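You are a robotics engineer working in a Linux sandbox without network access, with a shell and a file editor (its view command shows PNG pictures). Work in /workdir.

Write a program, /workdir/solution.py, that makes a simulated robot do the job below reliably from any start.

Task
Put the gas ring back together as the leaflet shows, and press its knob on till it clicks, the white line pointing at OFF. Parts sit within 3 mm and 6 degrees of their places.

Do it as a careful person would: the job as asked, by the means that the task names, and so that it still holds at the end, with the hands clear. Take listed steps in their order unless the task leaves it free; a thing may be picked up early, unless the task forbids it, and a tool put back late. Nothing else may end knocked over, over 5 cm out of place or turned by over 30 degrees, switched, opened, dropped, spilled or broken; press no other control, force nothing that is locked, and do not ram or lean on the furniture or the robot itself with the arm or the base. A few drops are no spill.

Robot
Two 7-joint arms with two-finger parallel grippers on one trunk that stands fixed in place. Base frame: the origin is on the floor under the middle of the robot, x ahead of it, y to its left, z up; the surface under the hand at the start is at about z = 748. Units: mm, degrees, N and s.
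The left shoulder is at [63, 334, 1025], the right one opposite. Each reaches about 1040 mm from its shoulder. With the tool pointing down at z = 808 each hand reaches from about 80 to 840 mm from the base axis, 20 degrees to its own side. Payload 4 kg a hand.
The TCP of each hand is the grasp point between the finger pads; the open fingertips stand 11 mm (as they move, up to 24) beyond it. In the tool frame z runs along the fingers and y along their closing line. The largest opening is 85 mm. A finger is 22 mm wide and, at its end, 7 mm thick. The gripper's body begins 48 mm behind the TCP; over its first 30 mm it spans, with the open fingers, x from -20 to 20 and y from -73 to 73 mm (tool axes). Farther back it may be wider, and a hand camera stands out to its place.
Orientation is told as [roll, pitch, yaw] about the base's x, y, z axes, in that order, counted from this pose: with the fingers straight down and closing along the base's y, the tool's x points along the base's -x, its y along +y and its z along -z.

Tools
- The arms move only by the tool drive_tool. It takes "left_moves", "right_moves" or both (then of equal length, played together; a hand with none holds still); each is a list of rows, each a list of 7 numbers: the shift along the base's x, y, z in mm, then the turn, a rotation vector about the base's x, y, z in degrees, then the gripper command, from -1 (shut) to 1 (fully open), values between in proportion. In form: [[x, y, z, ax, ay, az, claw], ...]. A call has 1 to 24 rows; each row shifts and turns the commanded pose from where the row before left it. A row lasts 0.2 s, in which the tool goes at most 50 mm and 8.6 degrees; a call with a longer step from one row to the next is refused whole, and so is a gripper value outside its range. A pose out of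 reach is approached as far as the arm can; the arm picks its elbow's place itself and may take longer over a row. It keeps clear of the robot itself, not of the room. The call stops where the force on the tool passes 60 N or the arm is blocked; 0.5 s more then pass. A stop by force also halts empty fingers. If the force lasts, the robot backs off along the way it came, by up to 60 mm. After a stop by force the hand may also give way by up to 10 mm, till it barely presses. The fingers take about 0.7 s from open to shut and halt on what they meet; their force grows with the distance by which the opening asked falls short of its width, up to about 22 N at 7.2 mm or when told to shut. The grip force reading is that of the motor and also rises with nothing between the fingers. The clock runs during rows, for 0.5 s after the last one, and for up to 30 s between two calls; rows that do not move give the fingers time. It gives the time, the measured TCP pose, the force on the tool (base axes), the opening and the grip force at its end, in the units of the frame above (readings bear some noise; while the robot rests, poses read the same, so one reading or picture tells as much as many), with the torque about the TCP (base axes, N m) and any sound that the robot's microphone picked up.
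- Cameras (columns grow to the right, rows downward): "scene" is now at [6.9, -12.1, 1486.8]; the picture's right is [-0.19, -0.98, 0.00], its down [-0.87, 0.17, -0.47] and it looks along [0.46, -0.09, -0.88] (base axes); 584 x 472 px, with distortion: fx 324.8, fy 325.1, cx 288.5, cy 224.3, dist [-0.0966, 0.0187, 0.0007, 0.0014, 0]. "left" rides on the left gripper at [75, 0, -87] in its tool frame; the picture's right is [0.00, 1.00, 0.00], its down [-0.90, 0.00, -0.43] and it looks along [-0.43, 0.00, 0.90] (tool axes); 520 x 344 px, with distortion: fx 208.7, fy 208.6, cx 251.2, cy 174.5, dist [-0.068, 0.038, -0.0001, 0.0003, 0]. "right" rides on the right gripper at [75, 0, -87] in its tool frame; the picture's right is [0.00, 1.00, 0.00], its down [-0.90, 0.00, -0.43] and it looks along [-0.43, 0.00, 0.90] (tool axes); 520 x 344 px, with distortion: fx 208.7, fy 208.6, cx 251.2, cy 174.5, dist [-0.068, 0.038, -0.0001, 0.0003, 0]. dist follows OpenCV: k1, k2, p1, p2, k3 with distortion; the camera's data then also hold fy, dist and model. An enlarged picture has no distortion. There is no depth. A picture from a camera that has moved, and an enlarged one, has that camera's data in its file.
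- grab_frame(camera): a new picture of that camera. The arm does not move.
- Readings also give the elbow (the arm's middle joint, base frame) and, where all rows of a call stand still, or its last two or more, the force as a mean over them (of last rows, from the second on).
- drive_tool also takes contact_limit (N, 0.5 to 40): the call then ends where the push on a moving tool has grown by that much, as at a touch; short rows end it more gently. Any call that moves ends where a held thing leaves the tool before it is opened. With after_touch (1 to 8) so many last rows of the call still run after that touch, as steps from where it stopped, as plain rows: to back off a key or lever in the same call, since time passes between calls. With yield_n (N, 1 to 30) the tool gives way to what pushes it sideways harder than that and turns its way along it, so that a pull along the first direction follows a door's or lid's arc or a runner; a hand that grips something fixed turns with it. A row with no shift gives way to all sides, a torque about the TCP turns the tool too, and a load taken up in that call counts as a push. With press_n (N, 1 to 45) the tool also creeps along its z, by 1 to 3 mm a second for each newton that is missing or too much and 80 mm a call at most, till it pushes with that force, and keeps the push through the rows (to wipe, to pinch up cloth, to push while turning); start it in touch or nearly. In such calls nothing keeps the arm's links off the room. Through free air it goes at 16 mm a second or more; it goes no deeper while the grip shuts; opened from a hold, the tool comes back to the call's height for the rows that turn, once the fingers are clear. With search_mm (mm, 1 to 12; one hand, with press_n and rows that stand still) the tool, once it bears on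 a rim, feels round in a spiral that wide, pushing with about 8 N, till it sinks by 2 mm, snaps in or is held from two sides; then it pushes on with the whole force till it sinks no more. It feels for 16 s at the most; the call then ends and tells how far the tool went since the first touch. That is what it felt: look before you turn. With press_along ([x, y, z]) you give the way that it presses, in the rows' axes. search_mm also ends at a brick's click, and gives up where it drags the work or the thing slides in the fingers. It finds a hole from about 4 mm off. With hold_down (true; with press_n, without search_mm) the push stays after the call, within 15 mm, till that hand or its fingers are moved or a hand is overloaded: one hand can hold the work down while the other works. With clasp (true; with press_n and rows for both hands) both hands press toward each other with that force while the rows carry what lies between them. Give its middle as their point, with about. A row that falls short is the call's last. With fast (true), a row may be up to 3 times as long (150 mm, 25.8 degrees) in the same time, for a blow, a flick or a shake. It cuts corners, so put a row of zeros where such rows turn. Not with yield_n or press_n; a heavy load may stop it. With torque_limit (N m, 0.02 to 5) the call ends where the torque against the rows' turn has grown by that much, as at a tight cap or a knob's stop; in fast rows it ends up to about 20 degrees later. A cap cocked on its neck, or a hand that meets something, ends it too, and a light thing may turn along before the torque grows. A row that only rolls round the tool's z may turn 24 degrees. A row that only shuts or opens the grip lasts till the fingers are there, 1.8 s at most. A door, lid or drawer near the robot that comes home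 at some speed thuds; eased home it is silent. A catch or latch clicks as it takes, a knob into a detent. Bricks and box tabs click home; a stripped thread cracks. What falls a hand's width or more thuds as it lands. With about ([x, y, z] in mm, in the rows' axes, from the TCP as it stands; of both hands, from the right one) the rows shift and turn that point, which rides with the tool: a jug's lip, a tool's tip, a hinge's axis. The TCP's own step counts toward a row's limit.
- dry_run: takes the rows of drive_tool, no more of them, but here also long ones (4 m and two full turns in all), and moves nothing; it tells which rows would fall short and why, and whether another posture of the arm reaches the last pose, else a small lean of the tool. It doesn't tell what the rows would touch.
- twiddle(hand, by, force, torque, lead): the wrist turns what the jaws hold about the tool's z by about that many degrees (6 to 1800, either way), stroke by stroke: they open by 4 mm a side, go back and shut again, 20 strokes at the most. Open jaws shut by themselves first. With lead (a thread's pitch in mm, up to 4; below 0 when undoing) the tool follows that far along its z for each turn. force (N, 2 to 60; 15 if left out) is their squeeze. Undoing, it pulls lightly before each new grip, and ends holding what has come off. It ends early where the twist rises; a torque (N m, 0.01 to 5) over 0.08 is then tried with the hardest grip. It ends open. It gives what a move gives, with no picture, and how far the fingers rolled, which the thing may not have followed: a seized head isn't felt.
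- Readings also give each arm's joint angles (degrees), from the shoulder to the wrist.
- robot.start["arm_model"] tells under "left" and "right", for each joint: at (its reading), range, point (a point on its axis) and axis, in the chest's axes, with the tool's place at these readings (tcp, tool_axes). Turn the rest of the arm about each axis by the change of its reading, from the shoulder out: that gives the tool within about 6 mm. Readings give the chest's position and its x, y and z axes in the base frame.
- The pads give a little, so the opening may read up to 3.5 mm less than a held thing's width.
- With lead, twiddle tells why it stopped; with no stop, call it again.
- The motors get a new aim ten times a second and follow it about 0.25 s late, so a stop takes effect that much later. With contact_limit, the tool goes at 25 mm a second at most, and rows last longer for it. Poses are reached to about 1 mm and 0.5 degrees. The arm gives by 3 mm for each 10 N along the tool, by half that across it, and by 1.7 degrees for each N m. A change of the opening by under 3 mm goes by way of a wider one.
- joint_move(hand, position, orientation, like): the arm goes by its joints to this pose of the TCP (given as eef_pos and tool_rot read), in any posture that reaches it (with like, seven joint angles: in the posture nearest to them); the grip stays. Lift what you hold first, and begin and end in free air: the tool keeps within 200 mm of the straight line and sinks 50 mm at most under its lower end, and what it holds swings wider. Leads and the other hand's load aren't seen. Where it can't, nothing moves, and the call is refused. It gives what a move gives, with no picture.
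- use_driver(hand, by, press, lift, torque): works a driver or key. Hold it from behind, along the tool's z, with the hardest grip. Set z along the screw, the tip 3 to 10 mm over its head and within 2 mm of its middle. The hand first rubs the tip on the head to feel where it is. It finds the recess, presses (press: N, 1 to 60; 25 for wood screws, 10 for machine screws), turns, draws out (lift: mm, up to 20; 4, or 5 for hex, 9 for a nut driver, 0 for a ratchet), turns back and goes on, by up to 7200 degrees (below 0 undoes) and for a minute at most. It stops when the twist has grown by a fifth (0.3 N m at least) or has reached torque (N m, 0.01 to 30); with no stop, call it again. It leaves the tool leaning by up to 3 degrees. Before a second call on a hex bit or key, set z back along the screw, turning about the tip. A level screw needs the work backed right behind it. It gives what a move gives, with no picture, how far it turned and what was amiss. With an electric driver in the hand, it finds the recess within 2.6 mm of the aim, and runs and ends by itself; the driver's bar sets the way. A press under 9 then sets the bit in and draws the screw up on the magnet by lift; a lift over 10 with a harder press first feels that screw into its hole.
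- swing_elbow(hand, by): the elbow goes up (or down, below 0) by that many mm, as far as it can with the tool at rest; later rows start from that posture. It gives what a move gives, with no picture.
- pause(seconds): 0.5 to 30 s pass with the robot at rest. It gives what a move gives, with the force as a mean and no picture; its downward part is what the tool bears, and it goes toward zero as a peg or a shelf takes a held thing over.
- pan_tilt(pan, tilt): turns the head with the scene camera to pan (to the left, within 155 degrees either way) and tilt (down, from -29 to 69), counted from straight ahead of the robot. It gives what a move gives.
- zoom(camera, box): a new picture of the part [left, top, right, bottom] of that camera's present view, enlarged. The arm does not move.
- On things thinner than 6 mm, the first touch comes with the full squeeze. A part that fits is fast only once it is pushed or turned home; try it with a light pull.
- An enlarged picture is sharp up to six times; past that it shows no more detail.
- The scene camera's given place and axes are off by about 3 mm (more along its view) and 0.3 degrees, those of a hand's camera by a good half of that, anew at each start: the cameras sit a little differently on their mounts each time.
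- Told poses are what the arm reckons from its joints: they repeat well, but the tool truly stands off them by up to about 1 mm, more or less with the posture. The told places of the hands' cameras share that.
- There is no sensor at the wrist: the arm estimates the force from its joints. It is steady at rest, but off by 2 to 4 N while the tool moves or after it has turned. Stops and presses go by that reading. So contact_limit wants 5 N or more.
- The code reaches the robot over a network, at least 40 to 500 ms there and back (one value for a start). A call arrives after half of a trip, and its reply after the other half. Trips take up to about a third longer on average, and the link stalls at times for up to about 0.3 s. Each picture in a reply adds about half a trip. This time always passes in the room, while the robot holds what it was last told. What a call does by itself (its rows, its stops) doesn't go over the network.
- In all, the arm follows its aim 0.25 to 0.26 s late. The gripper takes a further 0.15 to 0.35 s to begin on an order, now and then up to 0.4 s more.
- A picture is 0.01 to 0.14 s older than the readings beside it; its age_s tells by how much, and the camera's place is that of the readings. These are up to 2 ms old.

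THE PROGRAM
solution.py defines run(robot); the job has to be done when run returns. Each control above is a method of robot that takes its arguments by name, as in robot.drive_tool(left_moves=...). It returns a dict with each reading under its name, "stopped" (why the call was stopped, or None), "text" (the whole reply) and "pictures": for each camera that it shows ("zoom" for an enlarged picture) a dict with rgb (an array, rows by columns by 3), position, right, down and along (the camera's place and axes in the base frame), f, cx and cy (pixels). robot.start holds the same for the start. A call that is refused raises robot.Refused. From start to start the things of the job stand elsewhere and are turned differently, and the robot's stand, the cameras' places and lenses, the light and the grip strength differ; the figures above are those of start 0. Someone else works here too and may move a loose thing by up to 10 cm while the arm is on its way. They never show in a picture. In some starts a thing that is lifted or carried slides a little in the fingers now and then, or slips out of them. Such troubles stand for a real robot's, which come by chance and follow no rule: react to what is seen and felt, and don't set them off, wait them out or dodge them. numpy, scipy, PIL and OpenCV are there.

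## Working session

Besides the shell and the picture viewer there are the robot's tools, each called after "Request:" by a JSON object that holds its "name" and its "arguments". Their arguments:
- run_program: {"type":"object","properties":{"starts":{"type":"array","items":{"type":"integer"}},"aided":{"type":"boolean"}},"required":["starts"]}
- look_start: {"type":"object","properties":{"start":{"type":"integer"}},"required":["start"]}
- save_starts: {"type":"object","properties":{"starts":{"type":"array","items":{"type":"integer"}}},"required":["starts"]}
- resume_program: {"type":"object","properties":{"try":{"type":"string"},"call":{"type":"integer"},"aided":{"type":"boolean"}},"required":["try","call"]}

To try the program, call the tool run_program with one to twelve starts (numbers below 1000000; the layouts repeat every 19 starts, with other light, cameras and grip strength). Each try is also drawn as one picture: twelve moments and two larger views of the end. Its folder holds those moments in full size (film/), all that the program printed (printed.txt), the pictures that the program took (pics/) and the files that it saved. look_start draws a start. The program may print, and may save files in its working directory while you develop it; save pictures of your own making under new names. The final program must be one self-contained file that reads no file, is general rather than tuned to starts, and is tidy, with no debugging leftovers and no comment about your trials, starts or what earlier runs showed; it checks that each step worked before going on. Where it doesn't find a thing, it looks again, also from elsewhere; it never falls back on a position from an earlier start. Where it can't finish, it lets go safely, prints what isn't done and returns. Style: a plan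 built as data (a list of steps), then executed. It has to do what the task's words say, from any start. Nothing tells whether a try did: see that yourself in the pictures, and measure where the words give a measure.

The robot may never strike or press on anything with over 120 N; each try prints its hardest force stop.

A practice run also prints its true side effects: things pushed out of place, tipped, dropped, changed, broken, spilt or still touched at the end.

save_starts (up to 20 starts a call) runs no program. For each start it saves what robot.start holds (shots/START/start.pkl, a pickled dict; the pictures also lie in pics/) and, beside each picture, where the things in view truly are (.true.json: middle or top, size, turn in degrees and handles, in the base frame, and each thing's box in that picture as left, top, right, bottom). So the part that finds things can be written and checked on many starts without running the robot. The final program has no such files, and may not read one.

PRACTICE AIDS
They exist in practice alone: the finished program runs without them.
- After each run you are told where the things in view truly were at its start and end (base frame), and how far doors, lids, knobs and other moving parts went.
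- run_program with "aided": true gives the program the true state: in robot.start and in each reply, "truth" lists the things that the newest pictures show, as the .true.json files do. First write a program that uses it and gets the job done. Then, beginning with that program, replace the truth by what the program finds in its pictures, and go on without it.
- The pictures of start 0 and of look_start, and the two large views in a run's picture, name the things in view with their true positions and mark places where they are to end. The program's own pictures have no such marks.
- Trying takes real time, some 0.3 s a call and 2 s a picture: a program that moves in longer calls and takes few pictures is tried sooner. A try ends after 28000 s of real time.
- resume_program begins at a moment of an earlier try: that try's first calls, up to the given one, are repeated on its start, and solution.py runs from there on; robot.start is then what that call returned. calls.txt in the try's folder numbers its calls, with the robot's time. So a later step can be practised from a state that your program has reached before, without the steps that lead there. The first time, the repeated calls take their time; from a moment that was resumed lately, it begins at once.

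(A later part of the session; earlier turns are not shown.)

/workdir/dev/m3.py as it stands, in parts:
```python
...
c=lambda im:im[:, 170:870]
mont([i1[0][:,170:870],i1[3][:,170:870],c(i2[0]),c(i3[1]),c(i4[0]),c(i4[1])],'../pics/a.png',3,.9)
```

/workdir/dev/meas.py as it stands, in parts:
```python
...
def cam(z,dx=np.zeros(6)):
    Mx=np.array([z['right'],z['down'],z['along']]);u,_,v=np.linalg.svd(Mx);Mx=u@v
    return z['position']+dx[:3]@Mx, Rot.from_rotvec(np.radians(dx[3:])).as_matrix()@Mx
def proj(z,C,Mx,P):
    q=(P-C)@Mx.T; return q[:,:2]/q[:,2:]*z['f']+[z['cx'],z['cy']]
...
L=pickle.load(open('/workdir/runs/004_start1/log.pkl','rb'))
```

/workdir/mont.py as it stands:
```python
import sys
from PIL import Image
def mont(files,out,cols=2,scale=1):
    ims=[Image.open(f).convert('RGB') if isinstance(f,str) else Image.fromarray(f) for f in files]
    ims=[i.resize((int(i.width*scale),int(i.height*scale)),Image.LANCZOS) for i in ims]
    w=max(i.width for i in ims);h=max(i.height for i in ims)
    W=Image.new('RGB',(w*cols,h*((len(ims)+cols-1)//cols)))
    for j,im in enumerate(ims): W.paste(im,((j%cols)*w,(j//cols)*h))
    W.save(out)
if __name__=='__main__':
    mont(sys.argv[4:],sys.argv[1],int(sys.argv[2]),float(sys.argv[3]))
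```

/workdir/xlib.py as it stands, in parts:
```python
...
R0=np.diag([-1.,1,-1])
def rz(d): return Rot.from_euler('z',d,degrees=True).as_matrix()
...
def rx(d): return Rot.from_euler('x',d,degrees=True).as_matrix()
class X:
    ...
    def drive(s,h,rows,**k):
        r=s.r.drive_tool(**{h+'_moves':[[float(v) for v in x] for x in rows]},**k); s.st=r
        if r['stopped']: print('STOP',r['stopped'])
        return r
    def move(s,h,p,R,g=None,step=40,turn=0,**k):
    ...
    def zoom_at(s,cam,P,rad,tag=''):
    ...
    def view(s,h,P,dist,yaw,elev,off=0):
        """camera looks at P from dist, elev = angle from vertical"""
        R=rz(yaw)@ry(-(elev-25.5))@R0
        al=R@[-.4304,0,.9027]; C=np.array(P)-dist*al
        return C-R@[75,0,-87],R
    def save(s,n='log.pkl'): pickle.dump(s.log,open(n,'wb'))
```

View /workdir/pics/a.png

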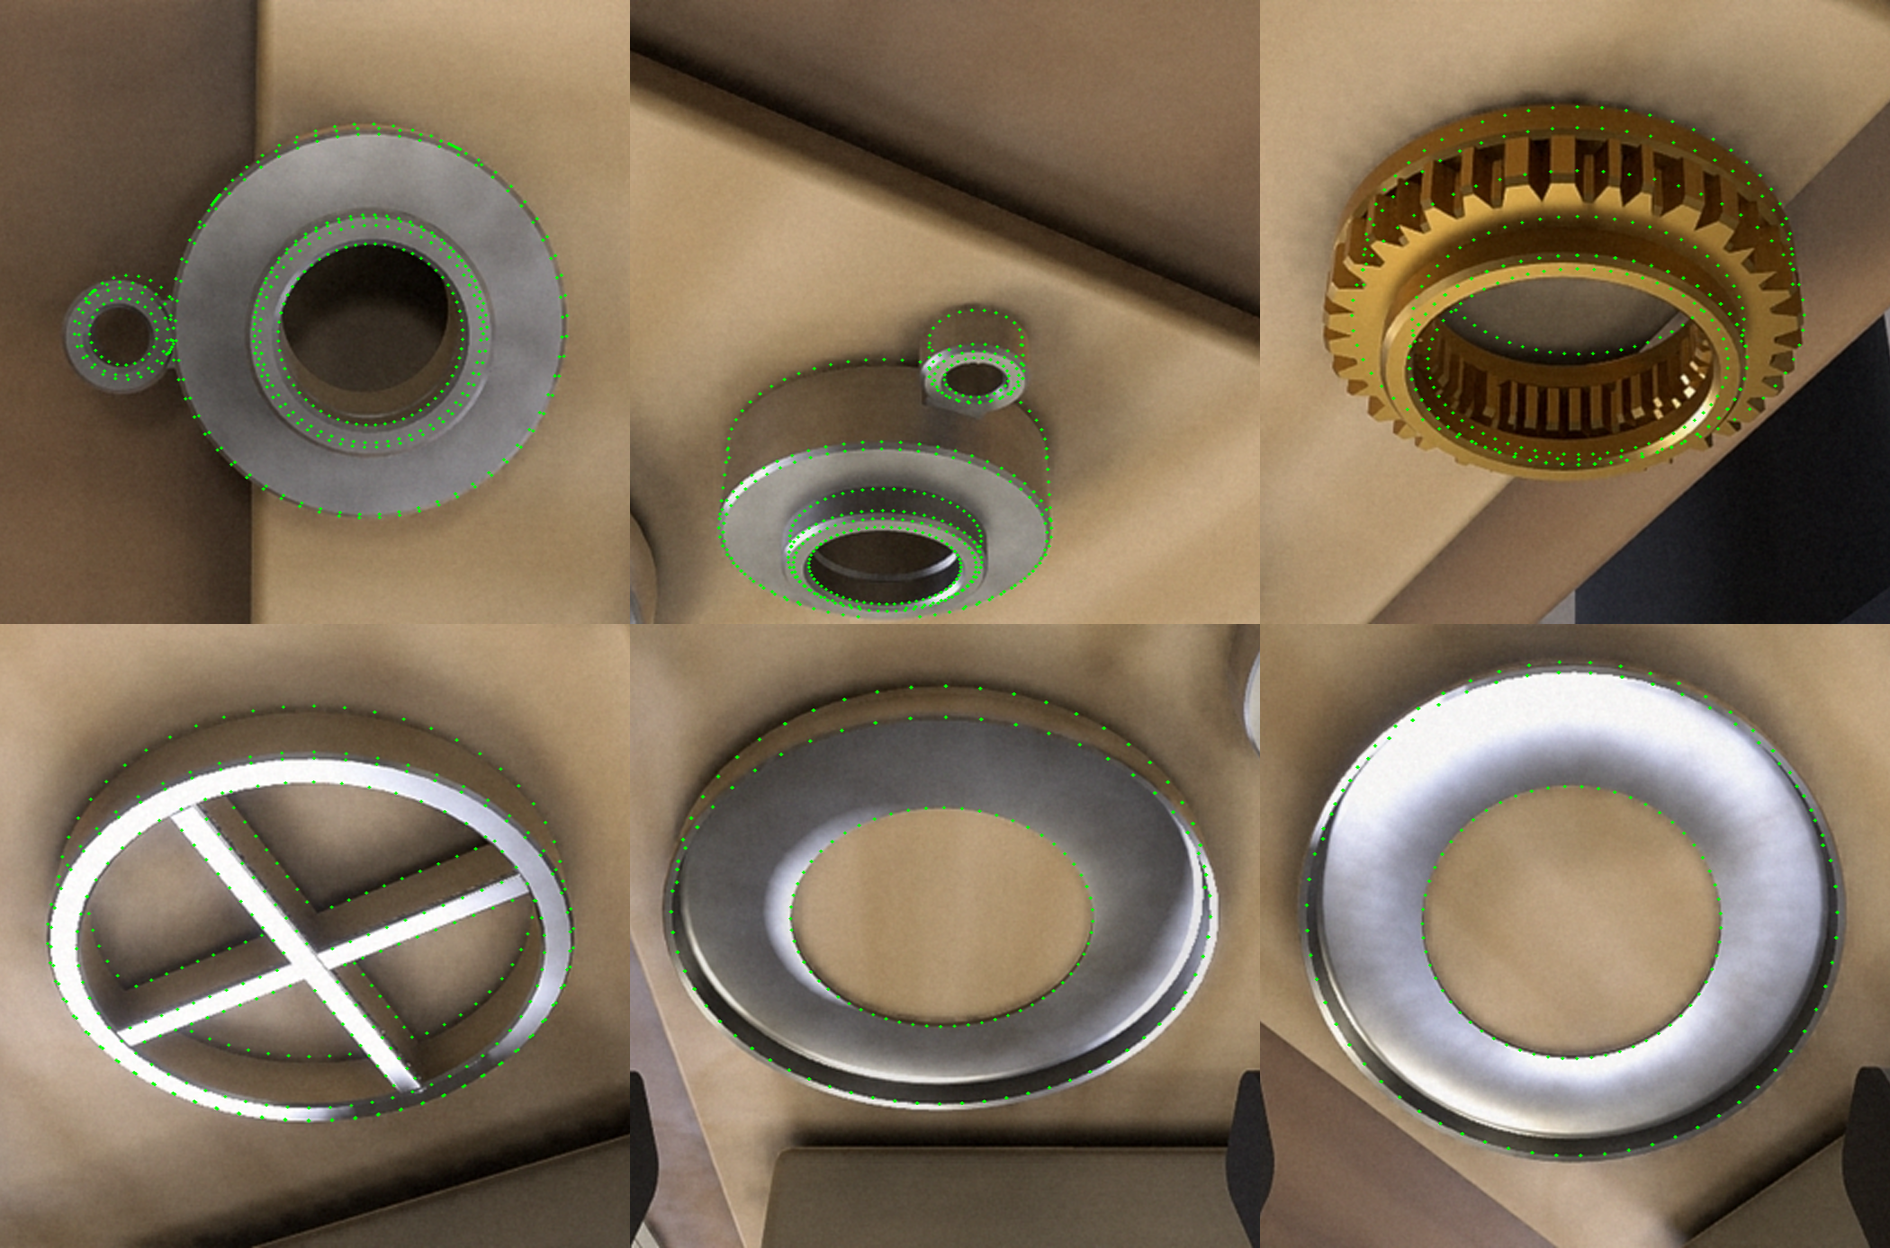

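```bash
cd /workdir/dev && cat > m4.py <<'E'
from meas import *
import meas
def acc(views,cs,dc,rr,zz,step=.1,arc=None):
    r=np.arange(*rr,step);z=np.arange(*zz,step);A=np.zeros((len(z),len(r)));Rg,Zg=np.meshgrid(r,z)
    for v,c in zip(views,cs):
        C,Mx=cam(v,np.array(dc));I=cv2.GaussianBlur(v['rgb'].astype(np.float32),(0,0),.7)
        gx=cv2.Sobel(I,cv2.CV_32F,1,0)/8/(I+40);gy=cv2.Sobel(I,cv2.CV_32F,0,1)/8/(I+40)
        for a in np.arange(0,2*np.pi,np.pi/30):
            P=np.stack([c[0]+Rg*np.cos(a),c[1]+Rg*np.sin(a),c[2]+Zg],-1).reshape(-1,3);uv=proj(v,C,Mx,P);t=proj(v,C,Mx,P+[-np.sin(a)*.1,np.cos(a)*.1,0])-uv;t/=np.linalg.norm(t,axis=1)[:,None]
            uv=uv.reshape(*Rg.shape,2).astype(np.float32);t=t.reshape(*Rg.shape,2)
            X=cv2.remap(gx,uv,None,cv2.INTER_LINEAR);Y=cv2.remap(gy,uv,None,cv2.INTER_LINEAR)
            n=np.linalg.norm(-X*t[...,1:]+Y*t[...,:1],axis=2);e=np.linalg.norm(X*t[...,:1]+Y*t[...,1:],axis=2)
            A+=np.sqrt(np.maximum(n-e,0))
    from scipy.ndimage import maximum_filter,gaussian_filter
    A=gaussian_filter(A,1);pk=np.argwhere((A==maximum_filter(A,7))&(A>.55*A.max()));pk=sorted(pk,key=lambda p:-A[tuple(p)])[:14]
    print([(round(float(r[j]),1),round(float(z[i]),1),round(float(A[i,j]/A.max()),2)) for i,j in pk])
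    im=cv2.applyColorMap((255*(A-A.min())/np.ptp(A)).astype(np.uint8),cv2.COLORMAP_TURBO)[::-1,:,::-1];k=2.2
    im=cv2.resize(im,None,fx=k,fy=k)
    for x in range(int(np.ceil(rr[0]/5)*5),int(rr[1]),5): u=int((x-rr[0])/step*k);im[:,u]//=2;cv2.putText(im,str(x),(u+2,12),0,.45,(255,255,255))
    for y in range(int(np.ceil(zz[0]/5)*5),int(zz[1]),5): u=im.shape[0]-1-int((y-zz[0])/step*k);im[u]//=2;cv2.putText(im,str(y),(2,u-2),0,.45,(255,255,255))
    return im
if __name__=='__main__':
    dr=[1.3,-.1,-.1,-.15,-.08,0];dl=[.82,.74,1.63,-.08,-.24,.04]
    ims=[acc(L[0:4],[[495.56,-463.91,760]]+[[478.34,-423.35,760]]*3,dr,(8,34),(-2,26)),
    acc(L[4:7],[[342.9,-424.6,760]]*3,dr,(10,34),(-2,26)),
    acc(L[7:10],[[401.88,-307.44,760]]*3,dr,(34,54),(-2,20)),
    acc(L[10:13],[[571.79,-337.25,760]]*3,dr,(62,86),(-2,20)),
    acc(L[13:16],[[391.8,81,760]]*3,dl,(12,34),(-2,20)),
    acc(L[24:27],[[527.81,-100.87,820]]*3,dl,(30,52),(-2,20))]
    mont(ims,'../pics/a.png',3,.9)
E
time python3 m4.py
```

```text
[(12.6, 23.0, 1.0), (13.3, 23.8, 0.88), (27.5, 17.7, 0.67), (13.6, 22.0, 0.6), (12.1, 19.1, 0.57), (16.6, 23.8, 0.57), (28.3, 17.0, 0.56)]
[(18.8, 19.0, 1.0), (21.3, 19.1, 0.88), (21.7, 17.9, 0.88), (18.4, 17.9, 0.83), (21.9, 14.1, 0.79), (22.1, 13.3, 0.77), (22.3, 11.4, 0.77), (18.9, 13.8, 0.68), (20.8, 24.5, 0.62), (20.7, 25.4, 0.61), (22.8, 7.1, 0.6), (19.3, 10.5, 0.59), (19.1, 12.6, 0.58), (19.5, 15.5, 0.58)]
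[(47.6, 13.4, 1.0), (42.9, 13.4, 0.98), (50.0, 2.7, 0.6), (49.6, 4.3, 0.6), (49.7, 3.9, 0.6), (49.1, 6.4, 0.58), (48.4, 9.4, 0.56), (48.6, 8.7, 0.56)]
[(76.1, 13.3, 1.0), (75.5, 6.0, 0.9), (77.3, 1.1, 0.79), (79.5, 2.1, 0.78), (78.5, 3.6, 0.77), (77.8, 15.3, 0.76), (79.0, 11.0, 0.72), (77.6, 8.3, 0.71), (74.6, 3.0, 0.64), (80.2, 8.3, 0.63), (71.0, 17.3, 0.56), (75.9, -1.7, 0.56)]
[(29.4, 6.9, 1.0), (27.3, 8.2, 0.97), (28.1, 7.3, 0.95), (30.4, 0.5, 0.85), (28.8, -1.8, 0.77), (33.2, 3.9, 0.74), (30.3, 2.1, 0.67), (25.7, 9.3, 0.66), (30.1, 3.6, 0.66), (32.1, 4.7, 0.64), (28.2, 3.1, 0.6), (29.2, 10.4, 0.59), (28.3, 1.8, 0.58)]
[(41.5, 7.2, 1.0), (43.5, 5.3, 0.76)]
real	0m10.434s
user	0m14.955s
sys	0m0.214s
```

View /workdir/pics/a.png

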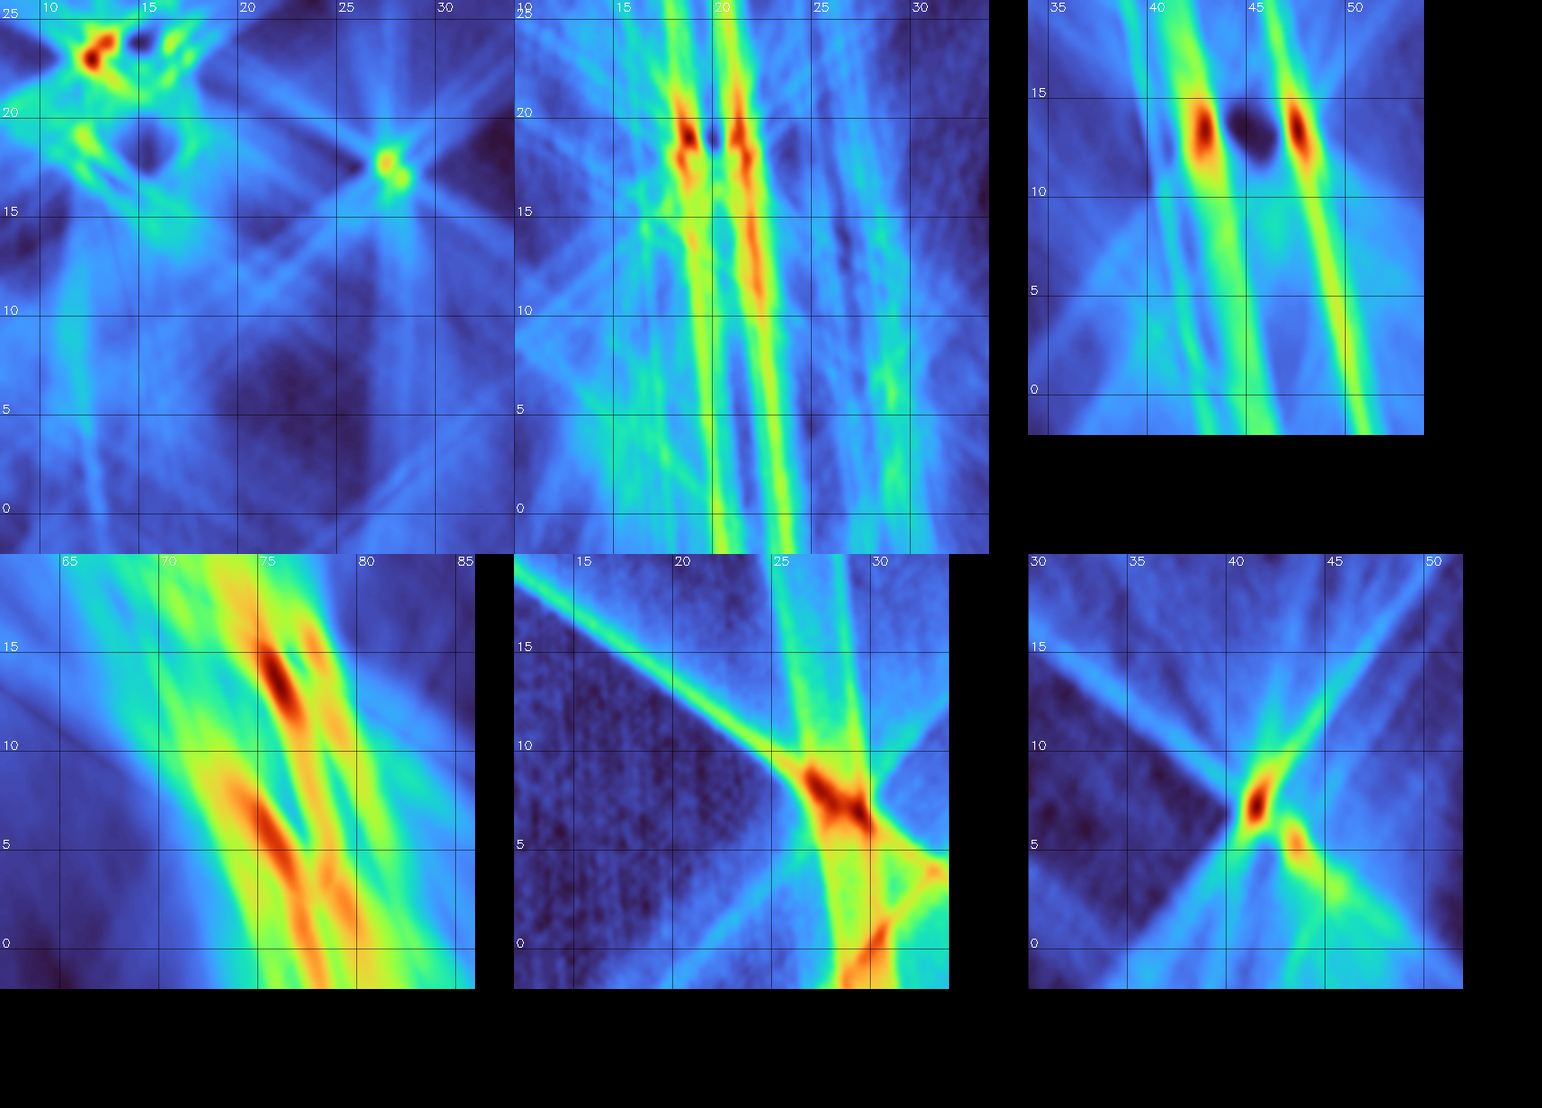

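```bash
cd /workdir; cat > solution.py <<'E'
import sys; sys.path.insert(0,'/workdir')
from xlib import *
def run(robot):
    x=X(robot)
    try: go(robot,x)
    finally: x.save()
def go(robot,x):
    T={t['name']:t for t in robot.start['truth']}
    def upd(cam):
        for t in robot.grab_frame(camera=cam)['truth']: T[t['name']]=t
    G=lambda w:w/42.5-1
    def weigh(h,tag):
        r=robot.pause(seconds=1); x.st=r; print(tag,'F',r[h+'_wrist_force'],'T',r[h+'_torque'],'w',r[h+'_grip_width'],'gf',r[h+'_grip_force'])
    def job(h,name,off,z,yaw,w,rad):
        o='left' if h=='right' else 'right'; sg=1 if h=='left' else -1
        def tgt(): c=T[name]['centre']; return np.array([c[0]+off[0],c[1]+off[1],z])
        R=rz(yaw)@R0
        x.move(h,[*tgt()[:2],930],R,G(w)); upd(h); x.move(h,tgt()+[0,0,50],R); upd(h); p=tgt()
        x.move(h,p+[0,0,50],R); x.zoom_at(h,p,rad*1.2,name+' pre')
        x.move(h,p,R,step=10,contact_limit=10)
        x.zoom_at(h,p,rad*1.2,name+' at')
        weigh(h,name+' open'); x.g[h]=-1; x.drive(h,[[0,0,0,0,0,0,-1]]); weigh(h,name+' shut')
        x.move(h,p+[0,0,30],R,step=8); weigh(h,name+' lifted')
        x.zoom_at(h,p+[-off[0],-off[1],15],rad*1.2,name+' held')
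        x.move(h,[*p[:2],990],R)
        S=np.array([450,sg*70,990.]); Rs=R if rad>45 else R0
        x.move(h,S,Rs); weigh(h,name+' shown')
        c=np.array([-off[0],-off[1],-15.]) 
        x.zoom_at(h,S+c,rad*1.2,name+' held2')
        d=200 if rad<50 else 300
        pv,Rv=x.view(o,S+c,d,sg*90,88); x.move(o,pv,Rv)
        x.zoom_at(o,S+c,rad*.9,name+' side')
        Rt=rx(-sg*40)@Rs; x.move(h,S+c-rx(-sg*40)@c,Rt); x.zoom_at(o,S+c,rad*1.05,name+' under'); x.zoom_at(h,S+c,rad*1.2,name+' held3')
        x.move(h,S,Rs)
        pv,Rv=x.view(o,S+c,330,sg*90,88); x.move(o,pv,Rv)
        x.move(h,[*p[:2],990],R); x.move(h,p+[0,0,25],R); x.move(h,p+[0,0,.5],R,step=5,contact_limit=8)
        x.g[h]=G(w); x.drive(h,[[0,0,0,0,0,0,G(w)]]); x.move(h,[*p[:2],950],R)
    x.move('left',[400,400,1050],R0)
    print(robot.dry_run(left_moves=[[0,0,0,0,0,-30,1]]*4+[[500,0,0,0,0,0,1]]))
    print(robot.dry_run(left_moves=[[0,0,0,0,0,30,1]]*4))
    job('right','burner head',(0,0),781.5,0,80,38)
    job('right','flame crown',(0,0),781.5,0,80,32)
    job('right','coffee pot trivet',(-20,0),786.5,0,20,50)
    job('right','drip dish',(0,-77),789,0,20,80)
    x.move('right',[450,-420,1050],R0); x.move('left',[400,250,1050],R0)
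    job('left','burner cap',(0,0),781,0,80,32)
    job('left','gas knob',(0,0),799.5,-45,30,22)
    job('left','pan support',(-32.5,-32),830,45,25,105)
E
```

```text
(no output)
```

Request:
{"name": "run_program", "arguments": {"starts": [1], "aided": true}}

```text
start 1: the program ran to its end; ended at 262 s after 215 calls; force stops 1, the hardest at 60 N; side effects: none; picture: runs/005_start1/film.png
truly, at the start (base frame, mm): gas ring body middle [501.0, -101.0, 807.0], turned -91.0 degrees; drip dish middle [571.0, -337.0, 767.0], turned -91.0 degrees; burner head middle [495.0, -473.0, 771.0], turned -85.0 degrees; flame crown middle [342.0, -425.0, 768.0], turned 45.0 degrees; burner cap middle [392.0, 81.0, 765.0], turned 65.0 degrees; pan support middle [555.0, 158.0, 791.0], turned -91.0 degrees; coffee pot trivet middle [401.0, -308.0, 766.0], turned -91.0 degrees; gas knob middle [377.0, 184.0, 774.0], turned 45.0 degrees; beech pastry board middle [499.0, -101.0, 754.0], turned -91.0 degrees
truly, at the end (base frame, mm): gas ring body middle [501.0, -102.0, 807.0], turned -91.0 degrees; drip dish middle [572.0, -337.0, 767.0], turned -91.0 degrees; burner head middle [497.0, -482.0, 771.0], turned -85.0 degrees; flame crown middle [343.0, -424.0, 768.0], turned 45.0 degrees; burner cap middle [391.0, 100.0, 766.0], turned 65.0 degrees; pan support middle [477.0, 80.0, 821.0], turned -92.0 degrees; coffee pot trivet middle [400.0, -308.0, 766.0], turned -90.0 degrees; gas knob middle [377.0, 184.0, 774.0], turned 45.0 degrees; beech pastry board middle [499.0, -101.0, 754.0], turned -91.0 degrees; gas ring leaflet middle [806.0, -9.0, 881.0], turned -88.0 degrees
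 w 29.5
left t 233.7 err [ 0.5  0.4 -0.2] [-0.2  0.1  0.1] q [-12.1, 55.3, -77.0, 82.8, 53.5, 83.4, 70.4] F [-1.9, -2.0, -5.9] w 24.7
left t 234.9 err [ 0.  -0.5 -0.2] [ 0.2  0.1 -0.1] q [-11.6, 59.1, -74.6, 86.8, 57.6, 78.8, 67.5] F [-2.7, -3.0, -5.9] w 24.7
left t 235.8 err [-0.1  0.2 -0.3] [-0.2  0.2 -0.1] q [-12.0, 59.1, -74.8, 87.0, 57.4, 78.5, 67.7] F [-2.7, -3.0, -5.4] w 24.7
left t 238.6 err [0.8 0.5 0.1] [ 0.4  0.1 -0.1] q [-10.9, 62.4, -70.8, 89.7, 60.9, 73.5, 65.5] F [0.2, 2.0, 0.0] w 24.7
pan support open F [0.3, 1.6, -0.1] T [-0.29, -0.07, -0.05] w 24.7 gf 0.1
pan support shut F [-0.6, 1.7, 0.1] T [-0.42, -0.07, -0.22] w 6.7 gf 40.3
left t 244.6 err [ 0.   0.  -0.3] [ 0.  -0.1  0.3] q [-11.7, 60.6, -73.7, 88.5, 59.4, 76.6, 65.9] F [-1.4, 1.0, -5.2] w 6.7
pan support lifted F [-1.5, 0.5, -4.6] T [-0.27, -0.24, -0.05] w 6.7 gf 39.5
left t 247.7 err [-0.6  0.2 -0.3] [-0.2 -0.2  0.2] q [-11.8, 51.7, -80.4, 76.9, 50.8, 90.5, 72.7] F [-0.6, 1.9, -6.1] w 6.7
left t 248.9 err [-0.3  0.1  0.2] [ 0.   0.  -0.1] q [-5.9, 47.7, -80.3, 84.2, 46.8, 86.8, 61.9] F [-0.4, 1.6, -4.4] w 6.7
pan support shown F [-1.4, 2.1, -6.2] T [-0.41, -0.09, -0.02] w 6.7 gf 40.0
right t 251.7 err [0.2 0.8 0. ] [-0.4  0.   0.5] q [26.5, 36.1, 45.3, 108.2, -79.0, 95.5, -38.3] F [-1.9, 2.6, -1.6] w 19.9
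left t 253.6 err [0.3 0.9 0.2] [ 0.1 -0.1 -0.1] q [-39.9, 63.0, -101.3, 104.5, 44.3, 56.6, 71.6] F [-2.4, 1.9, -2.6] w 6.7
left t 255.6 err [-0.3 -1.4  0.3] [-0.7  0.1  0.2] q [-6.3, 47.4, -80.1, 84.4, 46.2, 85.9, 62.0] F [0.4, 1.7, -6.2] w 6.7
right t 256.4 err [-0.1 -0.4  0.4] [ 0.2  0.  -0.1] q [23.0, 36.8, 47.0, 108.2, -77.2, 99.1, -35.8] F [0.0, 3.2, -0.6] w 19.9
left t 257.8 err [ 0.   0.3 -0.7] [-0.1 -0.   0.2] q [-11.5, 51.3, -79.2, 76.5, 50.0, 90.1, 73.5] F [-2.3, 1.6, -4.2] w 6.7
STOP stopped in row 4 (left hand): the force on the tool passed its limit at 60 N (the readings are from after the stop); the commanded pose is now the measured one
left t 259.2 err [-1.4 -9.9 70.6] [ 0.6  0.1 -0.5] q [-9.9, 55.3, -75.6, 82.3, 53.5, 83.3, 70.0] F [-1.0, 1.3, -3.8] w 6.7
STOP stopped in row 3 (left hand): the force on the tool changed by as much as was asked; the commanded pose now lies on the row's line, as far along as the tool got
left t 260.3 err [ -1.2 -10.1  95.2] [ 0.4  0.1 -0.5] q [-9.9, 55.2, -75.4, 82.2, 53.3, 83.2, 70.2] F [0.8, -0.6, -2.4] w 6.7
left t 262.3 err [-0.2 -0.3 -0.3] [-0.2  0.1  0.1] q [-11.8, 53.2, -76.8, 81.0, 51.4, 84.8, 71.9] F [1.7, 1.0, 0.0] w 25.7
```

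```bash
cd /workdir; grep -v "^left t\|^right t" runs/005_start1/printed.txt | cut -c1-700; python3 -c "
import pickle
from mont import mont
L=pickle.load(open('runs/005_start1/log.pkl','rb'))
print(len(L))
mont([z['rgb'] for z in L if z['tag'].split()[-1] in('side','under')],'pics/a.png',4,0.95)
mont([z['rgb'] for z in L if z['tag'].split()[-1] in('pre','held')],'pics/b.png',4,0.8)
"
```

```text
{'stopped': None, 'text': 'left hand would fall short: row 2, 3, 4, 5 (row 2: joint 6, 7 at its end (1 is at the shoulder); short by 1.0 mm and 3.0 degrees; no clear posture reaches the last pose from here)', 'left hand would fall short': 'row 2, 3, 4, 5 (row 2: joint 6, 7 at its end (1 is at the shoulder); short by 1.0 mm and 3.0 degrees; no clear posture reaches the last pose from here)', 'truth': [{'name': 'gas ring body', 'centre': [501.0, -101.0, 807.0], 'size': [250.0, 306.0, 95.0], 'yaw': -91.0, 'tilt': 0, 'foot_top_z': [760.0, 855.0]}, {'name': 'drip dish', 'centre': [571.0, -337.0, 767.0], 'size': [156.0, 156.0, 14.0], 'yaw': -91.0, 'tilt': 0, 'foot_top_z': [760.0, 773.0]}, {'name':
{'stopped': None, 'text': 'every row is in reach', 'every row is in reach': '', 'truth': [{'name': 'gas ring body', 'centre': [501.0, -101.0, 807.0], 'size': [250.0, 306.0, 95.0], 'yaw': -91.0, 'tilt': 0, 'foot_top_z': [760.0, 855.0]}, {'name': 'drip dish', 'centre': [571.0, -337.0, 767.0], 'size': [156.0, 156.0, 14.0], 'yaw': -91.0, 'tilt': 0, 'foot_top_z': [760.0, 773.0]}, {'name': 'burner head', 'centre': [495.0, -473.0, 771.0], 'size': [73.0, 56.0, 22.0], 'yaw': -85.0, 'tilt': 0, 'foot_top_z': [760.0, 782.0]}, {'name': 'flame crown', 'centre': [342.0, -425.0, 768.0], 'size': [58.0, 58.0, 17.0], 'yaw': 45.0, 'tilt': 0, 'foot_top_z': [760.0, 777.0]}, {'name': 'burner cap', 'centre': [392.0
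burner head open F [1.1, 1.8, 0.2] T [-0.28, 0.17, -0.1] w 80.4 gf 0.0
burner head shut F [1.2, 0.3, -1.0] T [-0.06, 0.09, 0.07] w 57.1 gf 38.8
burner head lifted F [1.0, -0.9, -1.5] T [0.21, 0.15, -0.08] w 57.1 gf 39.6
burner head shown F [1.2, -0.4, -2.0] T [-0.01, 0.22, -0.05] w 57.1 gf 39.9
flame crown open F [0.7, -0.6, 1.6] T [0.23, 0.13, 0.15] w 79.9 gf 0.1
flame crown shut F [0.1, -0.3, 2.1] T [0.17, 0.09, 0.13] w 58.1 gf 39.4
flame crown lifted F [-1.4, -1.3, -3.6] T [0.31, -0.21, 0.03] w 58.1 gf 39.9
flame crown shown F [0.9, 1.1, -2.2] T [-0.09, 0.08, -0.02] w 58.1 gf 39.7
coffee pot trivet open F [1.6, 2.5, -0.9] T [-0.27, 0.18, 0.18] w 19.7 gf 0.0
coffee pot trivet shut F [0.1, 2.3, -0.5] T [-0.35, 0.05, 0.15] w 6.0 gf 39.5
coffee pot trivet lifted F [0.8, 0.7, -3.0] T [-0.1, 0.22, 0.2] w 6.0 gf 39.6
coffee pot trivet shown F [-0.2, 1.5, -3.4] T [-0.11, 0.02, 0.07] w 6.0 gf 39.4
drip dish open F [0.6, 2.1, -0.2] T [-0.13, -0.1, 0.09] w 19.9 gf 0.1
drip dish shut F [0.9, 1.0, -0.3] T [0.05, 0.07, 0.03] w 4.3 gf 36.4
drip dish lifted F [0.1, -0.3, 1.1] T [0.11, -0.07, -0.04] w 4.3 gf 36.4
drip dish shown F [-0.7, -1.1, 0.9] T [0.28, -0.12, -0.15] w 4.3 gf 36.4
STOP stopped in row 6 (left hand): the force on the tool changed by as much as was asked; the commanded pose now lies on the row's line, as far along as the tool got
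burner cap open F [0.2, 1.4, 1.2] T [-0.13, 0.07, 0.2] w 80.4 gf 0.0
burner cap shut F [0.2, -1.0, 0.2] T [0.23, 0.05, 0.21] w 0.0 gf 31.7
burner cap lifted F [-0.2, 0.1, -0.4] T [-0.28, -0.12, 0.06] w 0.0 gf 32.0
burner cap shown F [0.9, -0.7, -1.1] T [-0.03, 0.08, 0.07] w 0.0 gf 31.8
STOP stopped in row 4 (left hand): the force on the tool changed by as much as was asked; the commanded pose now lies on the row's line, as far along as the tool got
gas knob open F [1.0, 0.1, 0.5] T [-0.06, 0.26, -0.2] w 29.5 gf 0.0
gas knob shut F [1.0, 0.0, 1.0] T [0.05, 0.31, -0.22] w 11.3 gf 39.4
gas knob lifted F [1.5, 0.9, -0.5] T [0.08, 0.23, -0.02] w 10.8 gf 39.9
gas knob shown F [0.1, -0.8, -3.9] T [0.33, 0.08, -0.18] w 10.8 gf 39.9
pan support open F [0.3, 1.6, -0.1] T [-0.29, -0.07, -0.05] w 24.7 gf 0.1
pan support shut F [-0.6, 1.7, 0.1] T [-0.42, -0.07, -0.22] w 6.7 gf 40.3
pan support lifted F [-1.5, 0.5, -4.6] T [-0.27, -0.24, -0.05] w 6.7 gf 39.5
pan support shown F [-1.4, 2.1, -6.2] T [-0.41, -0.09, -0.02] w 6.7 gf 40.0
STOP stopped in row 4 (left hand): the force on the tool passed its limit at 60 N (the readings are from after the stop); the commanded pose is now the measured one
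STOP stopped in row 3 (left hand): the force on the tool changed by as much as was asked; the commanded pose now lies on the row's line, as far along as the tool got
49
```

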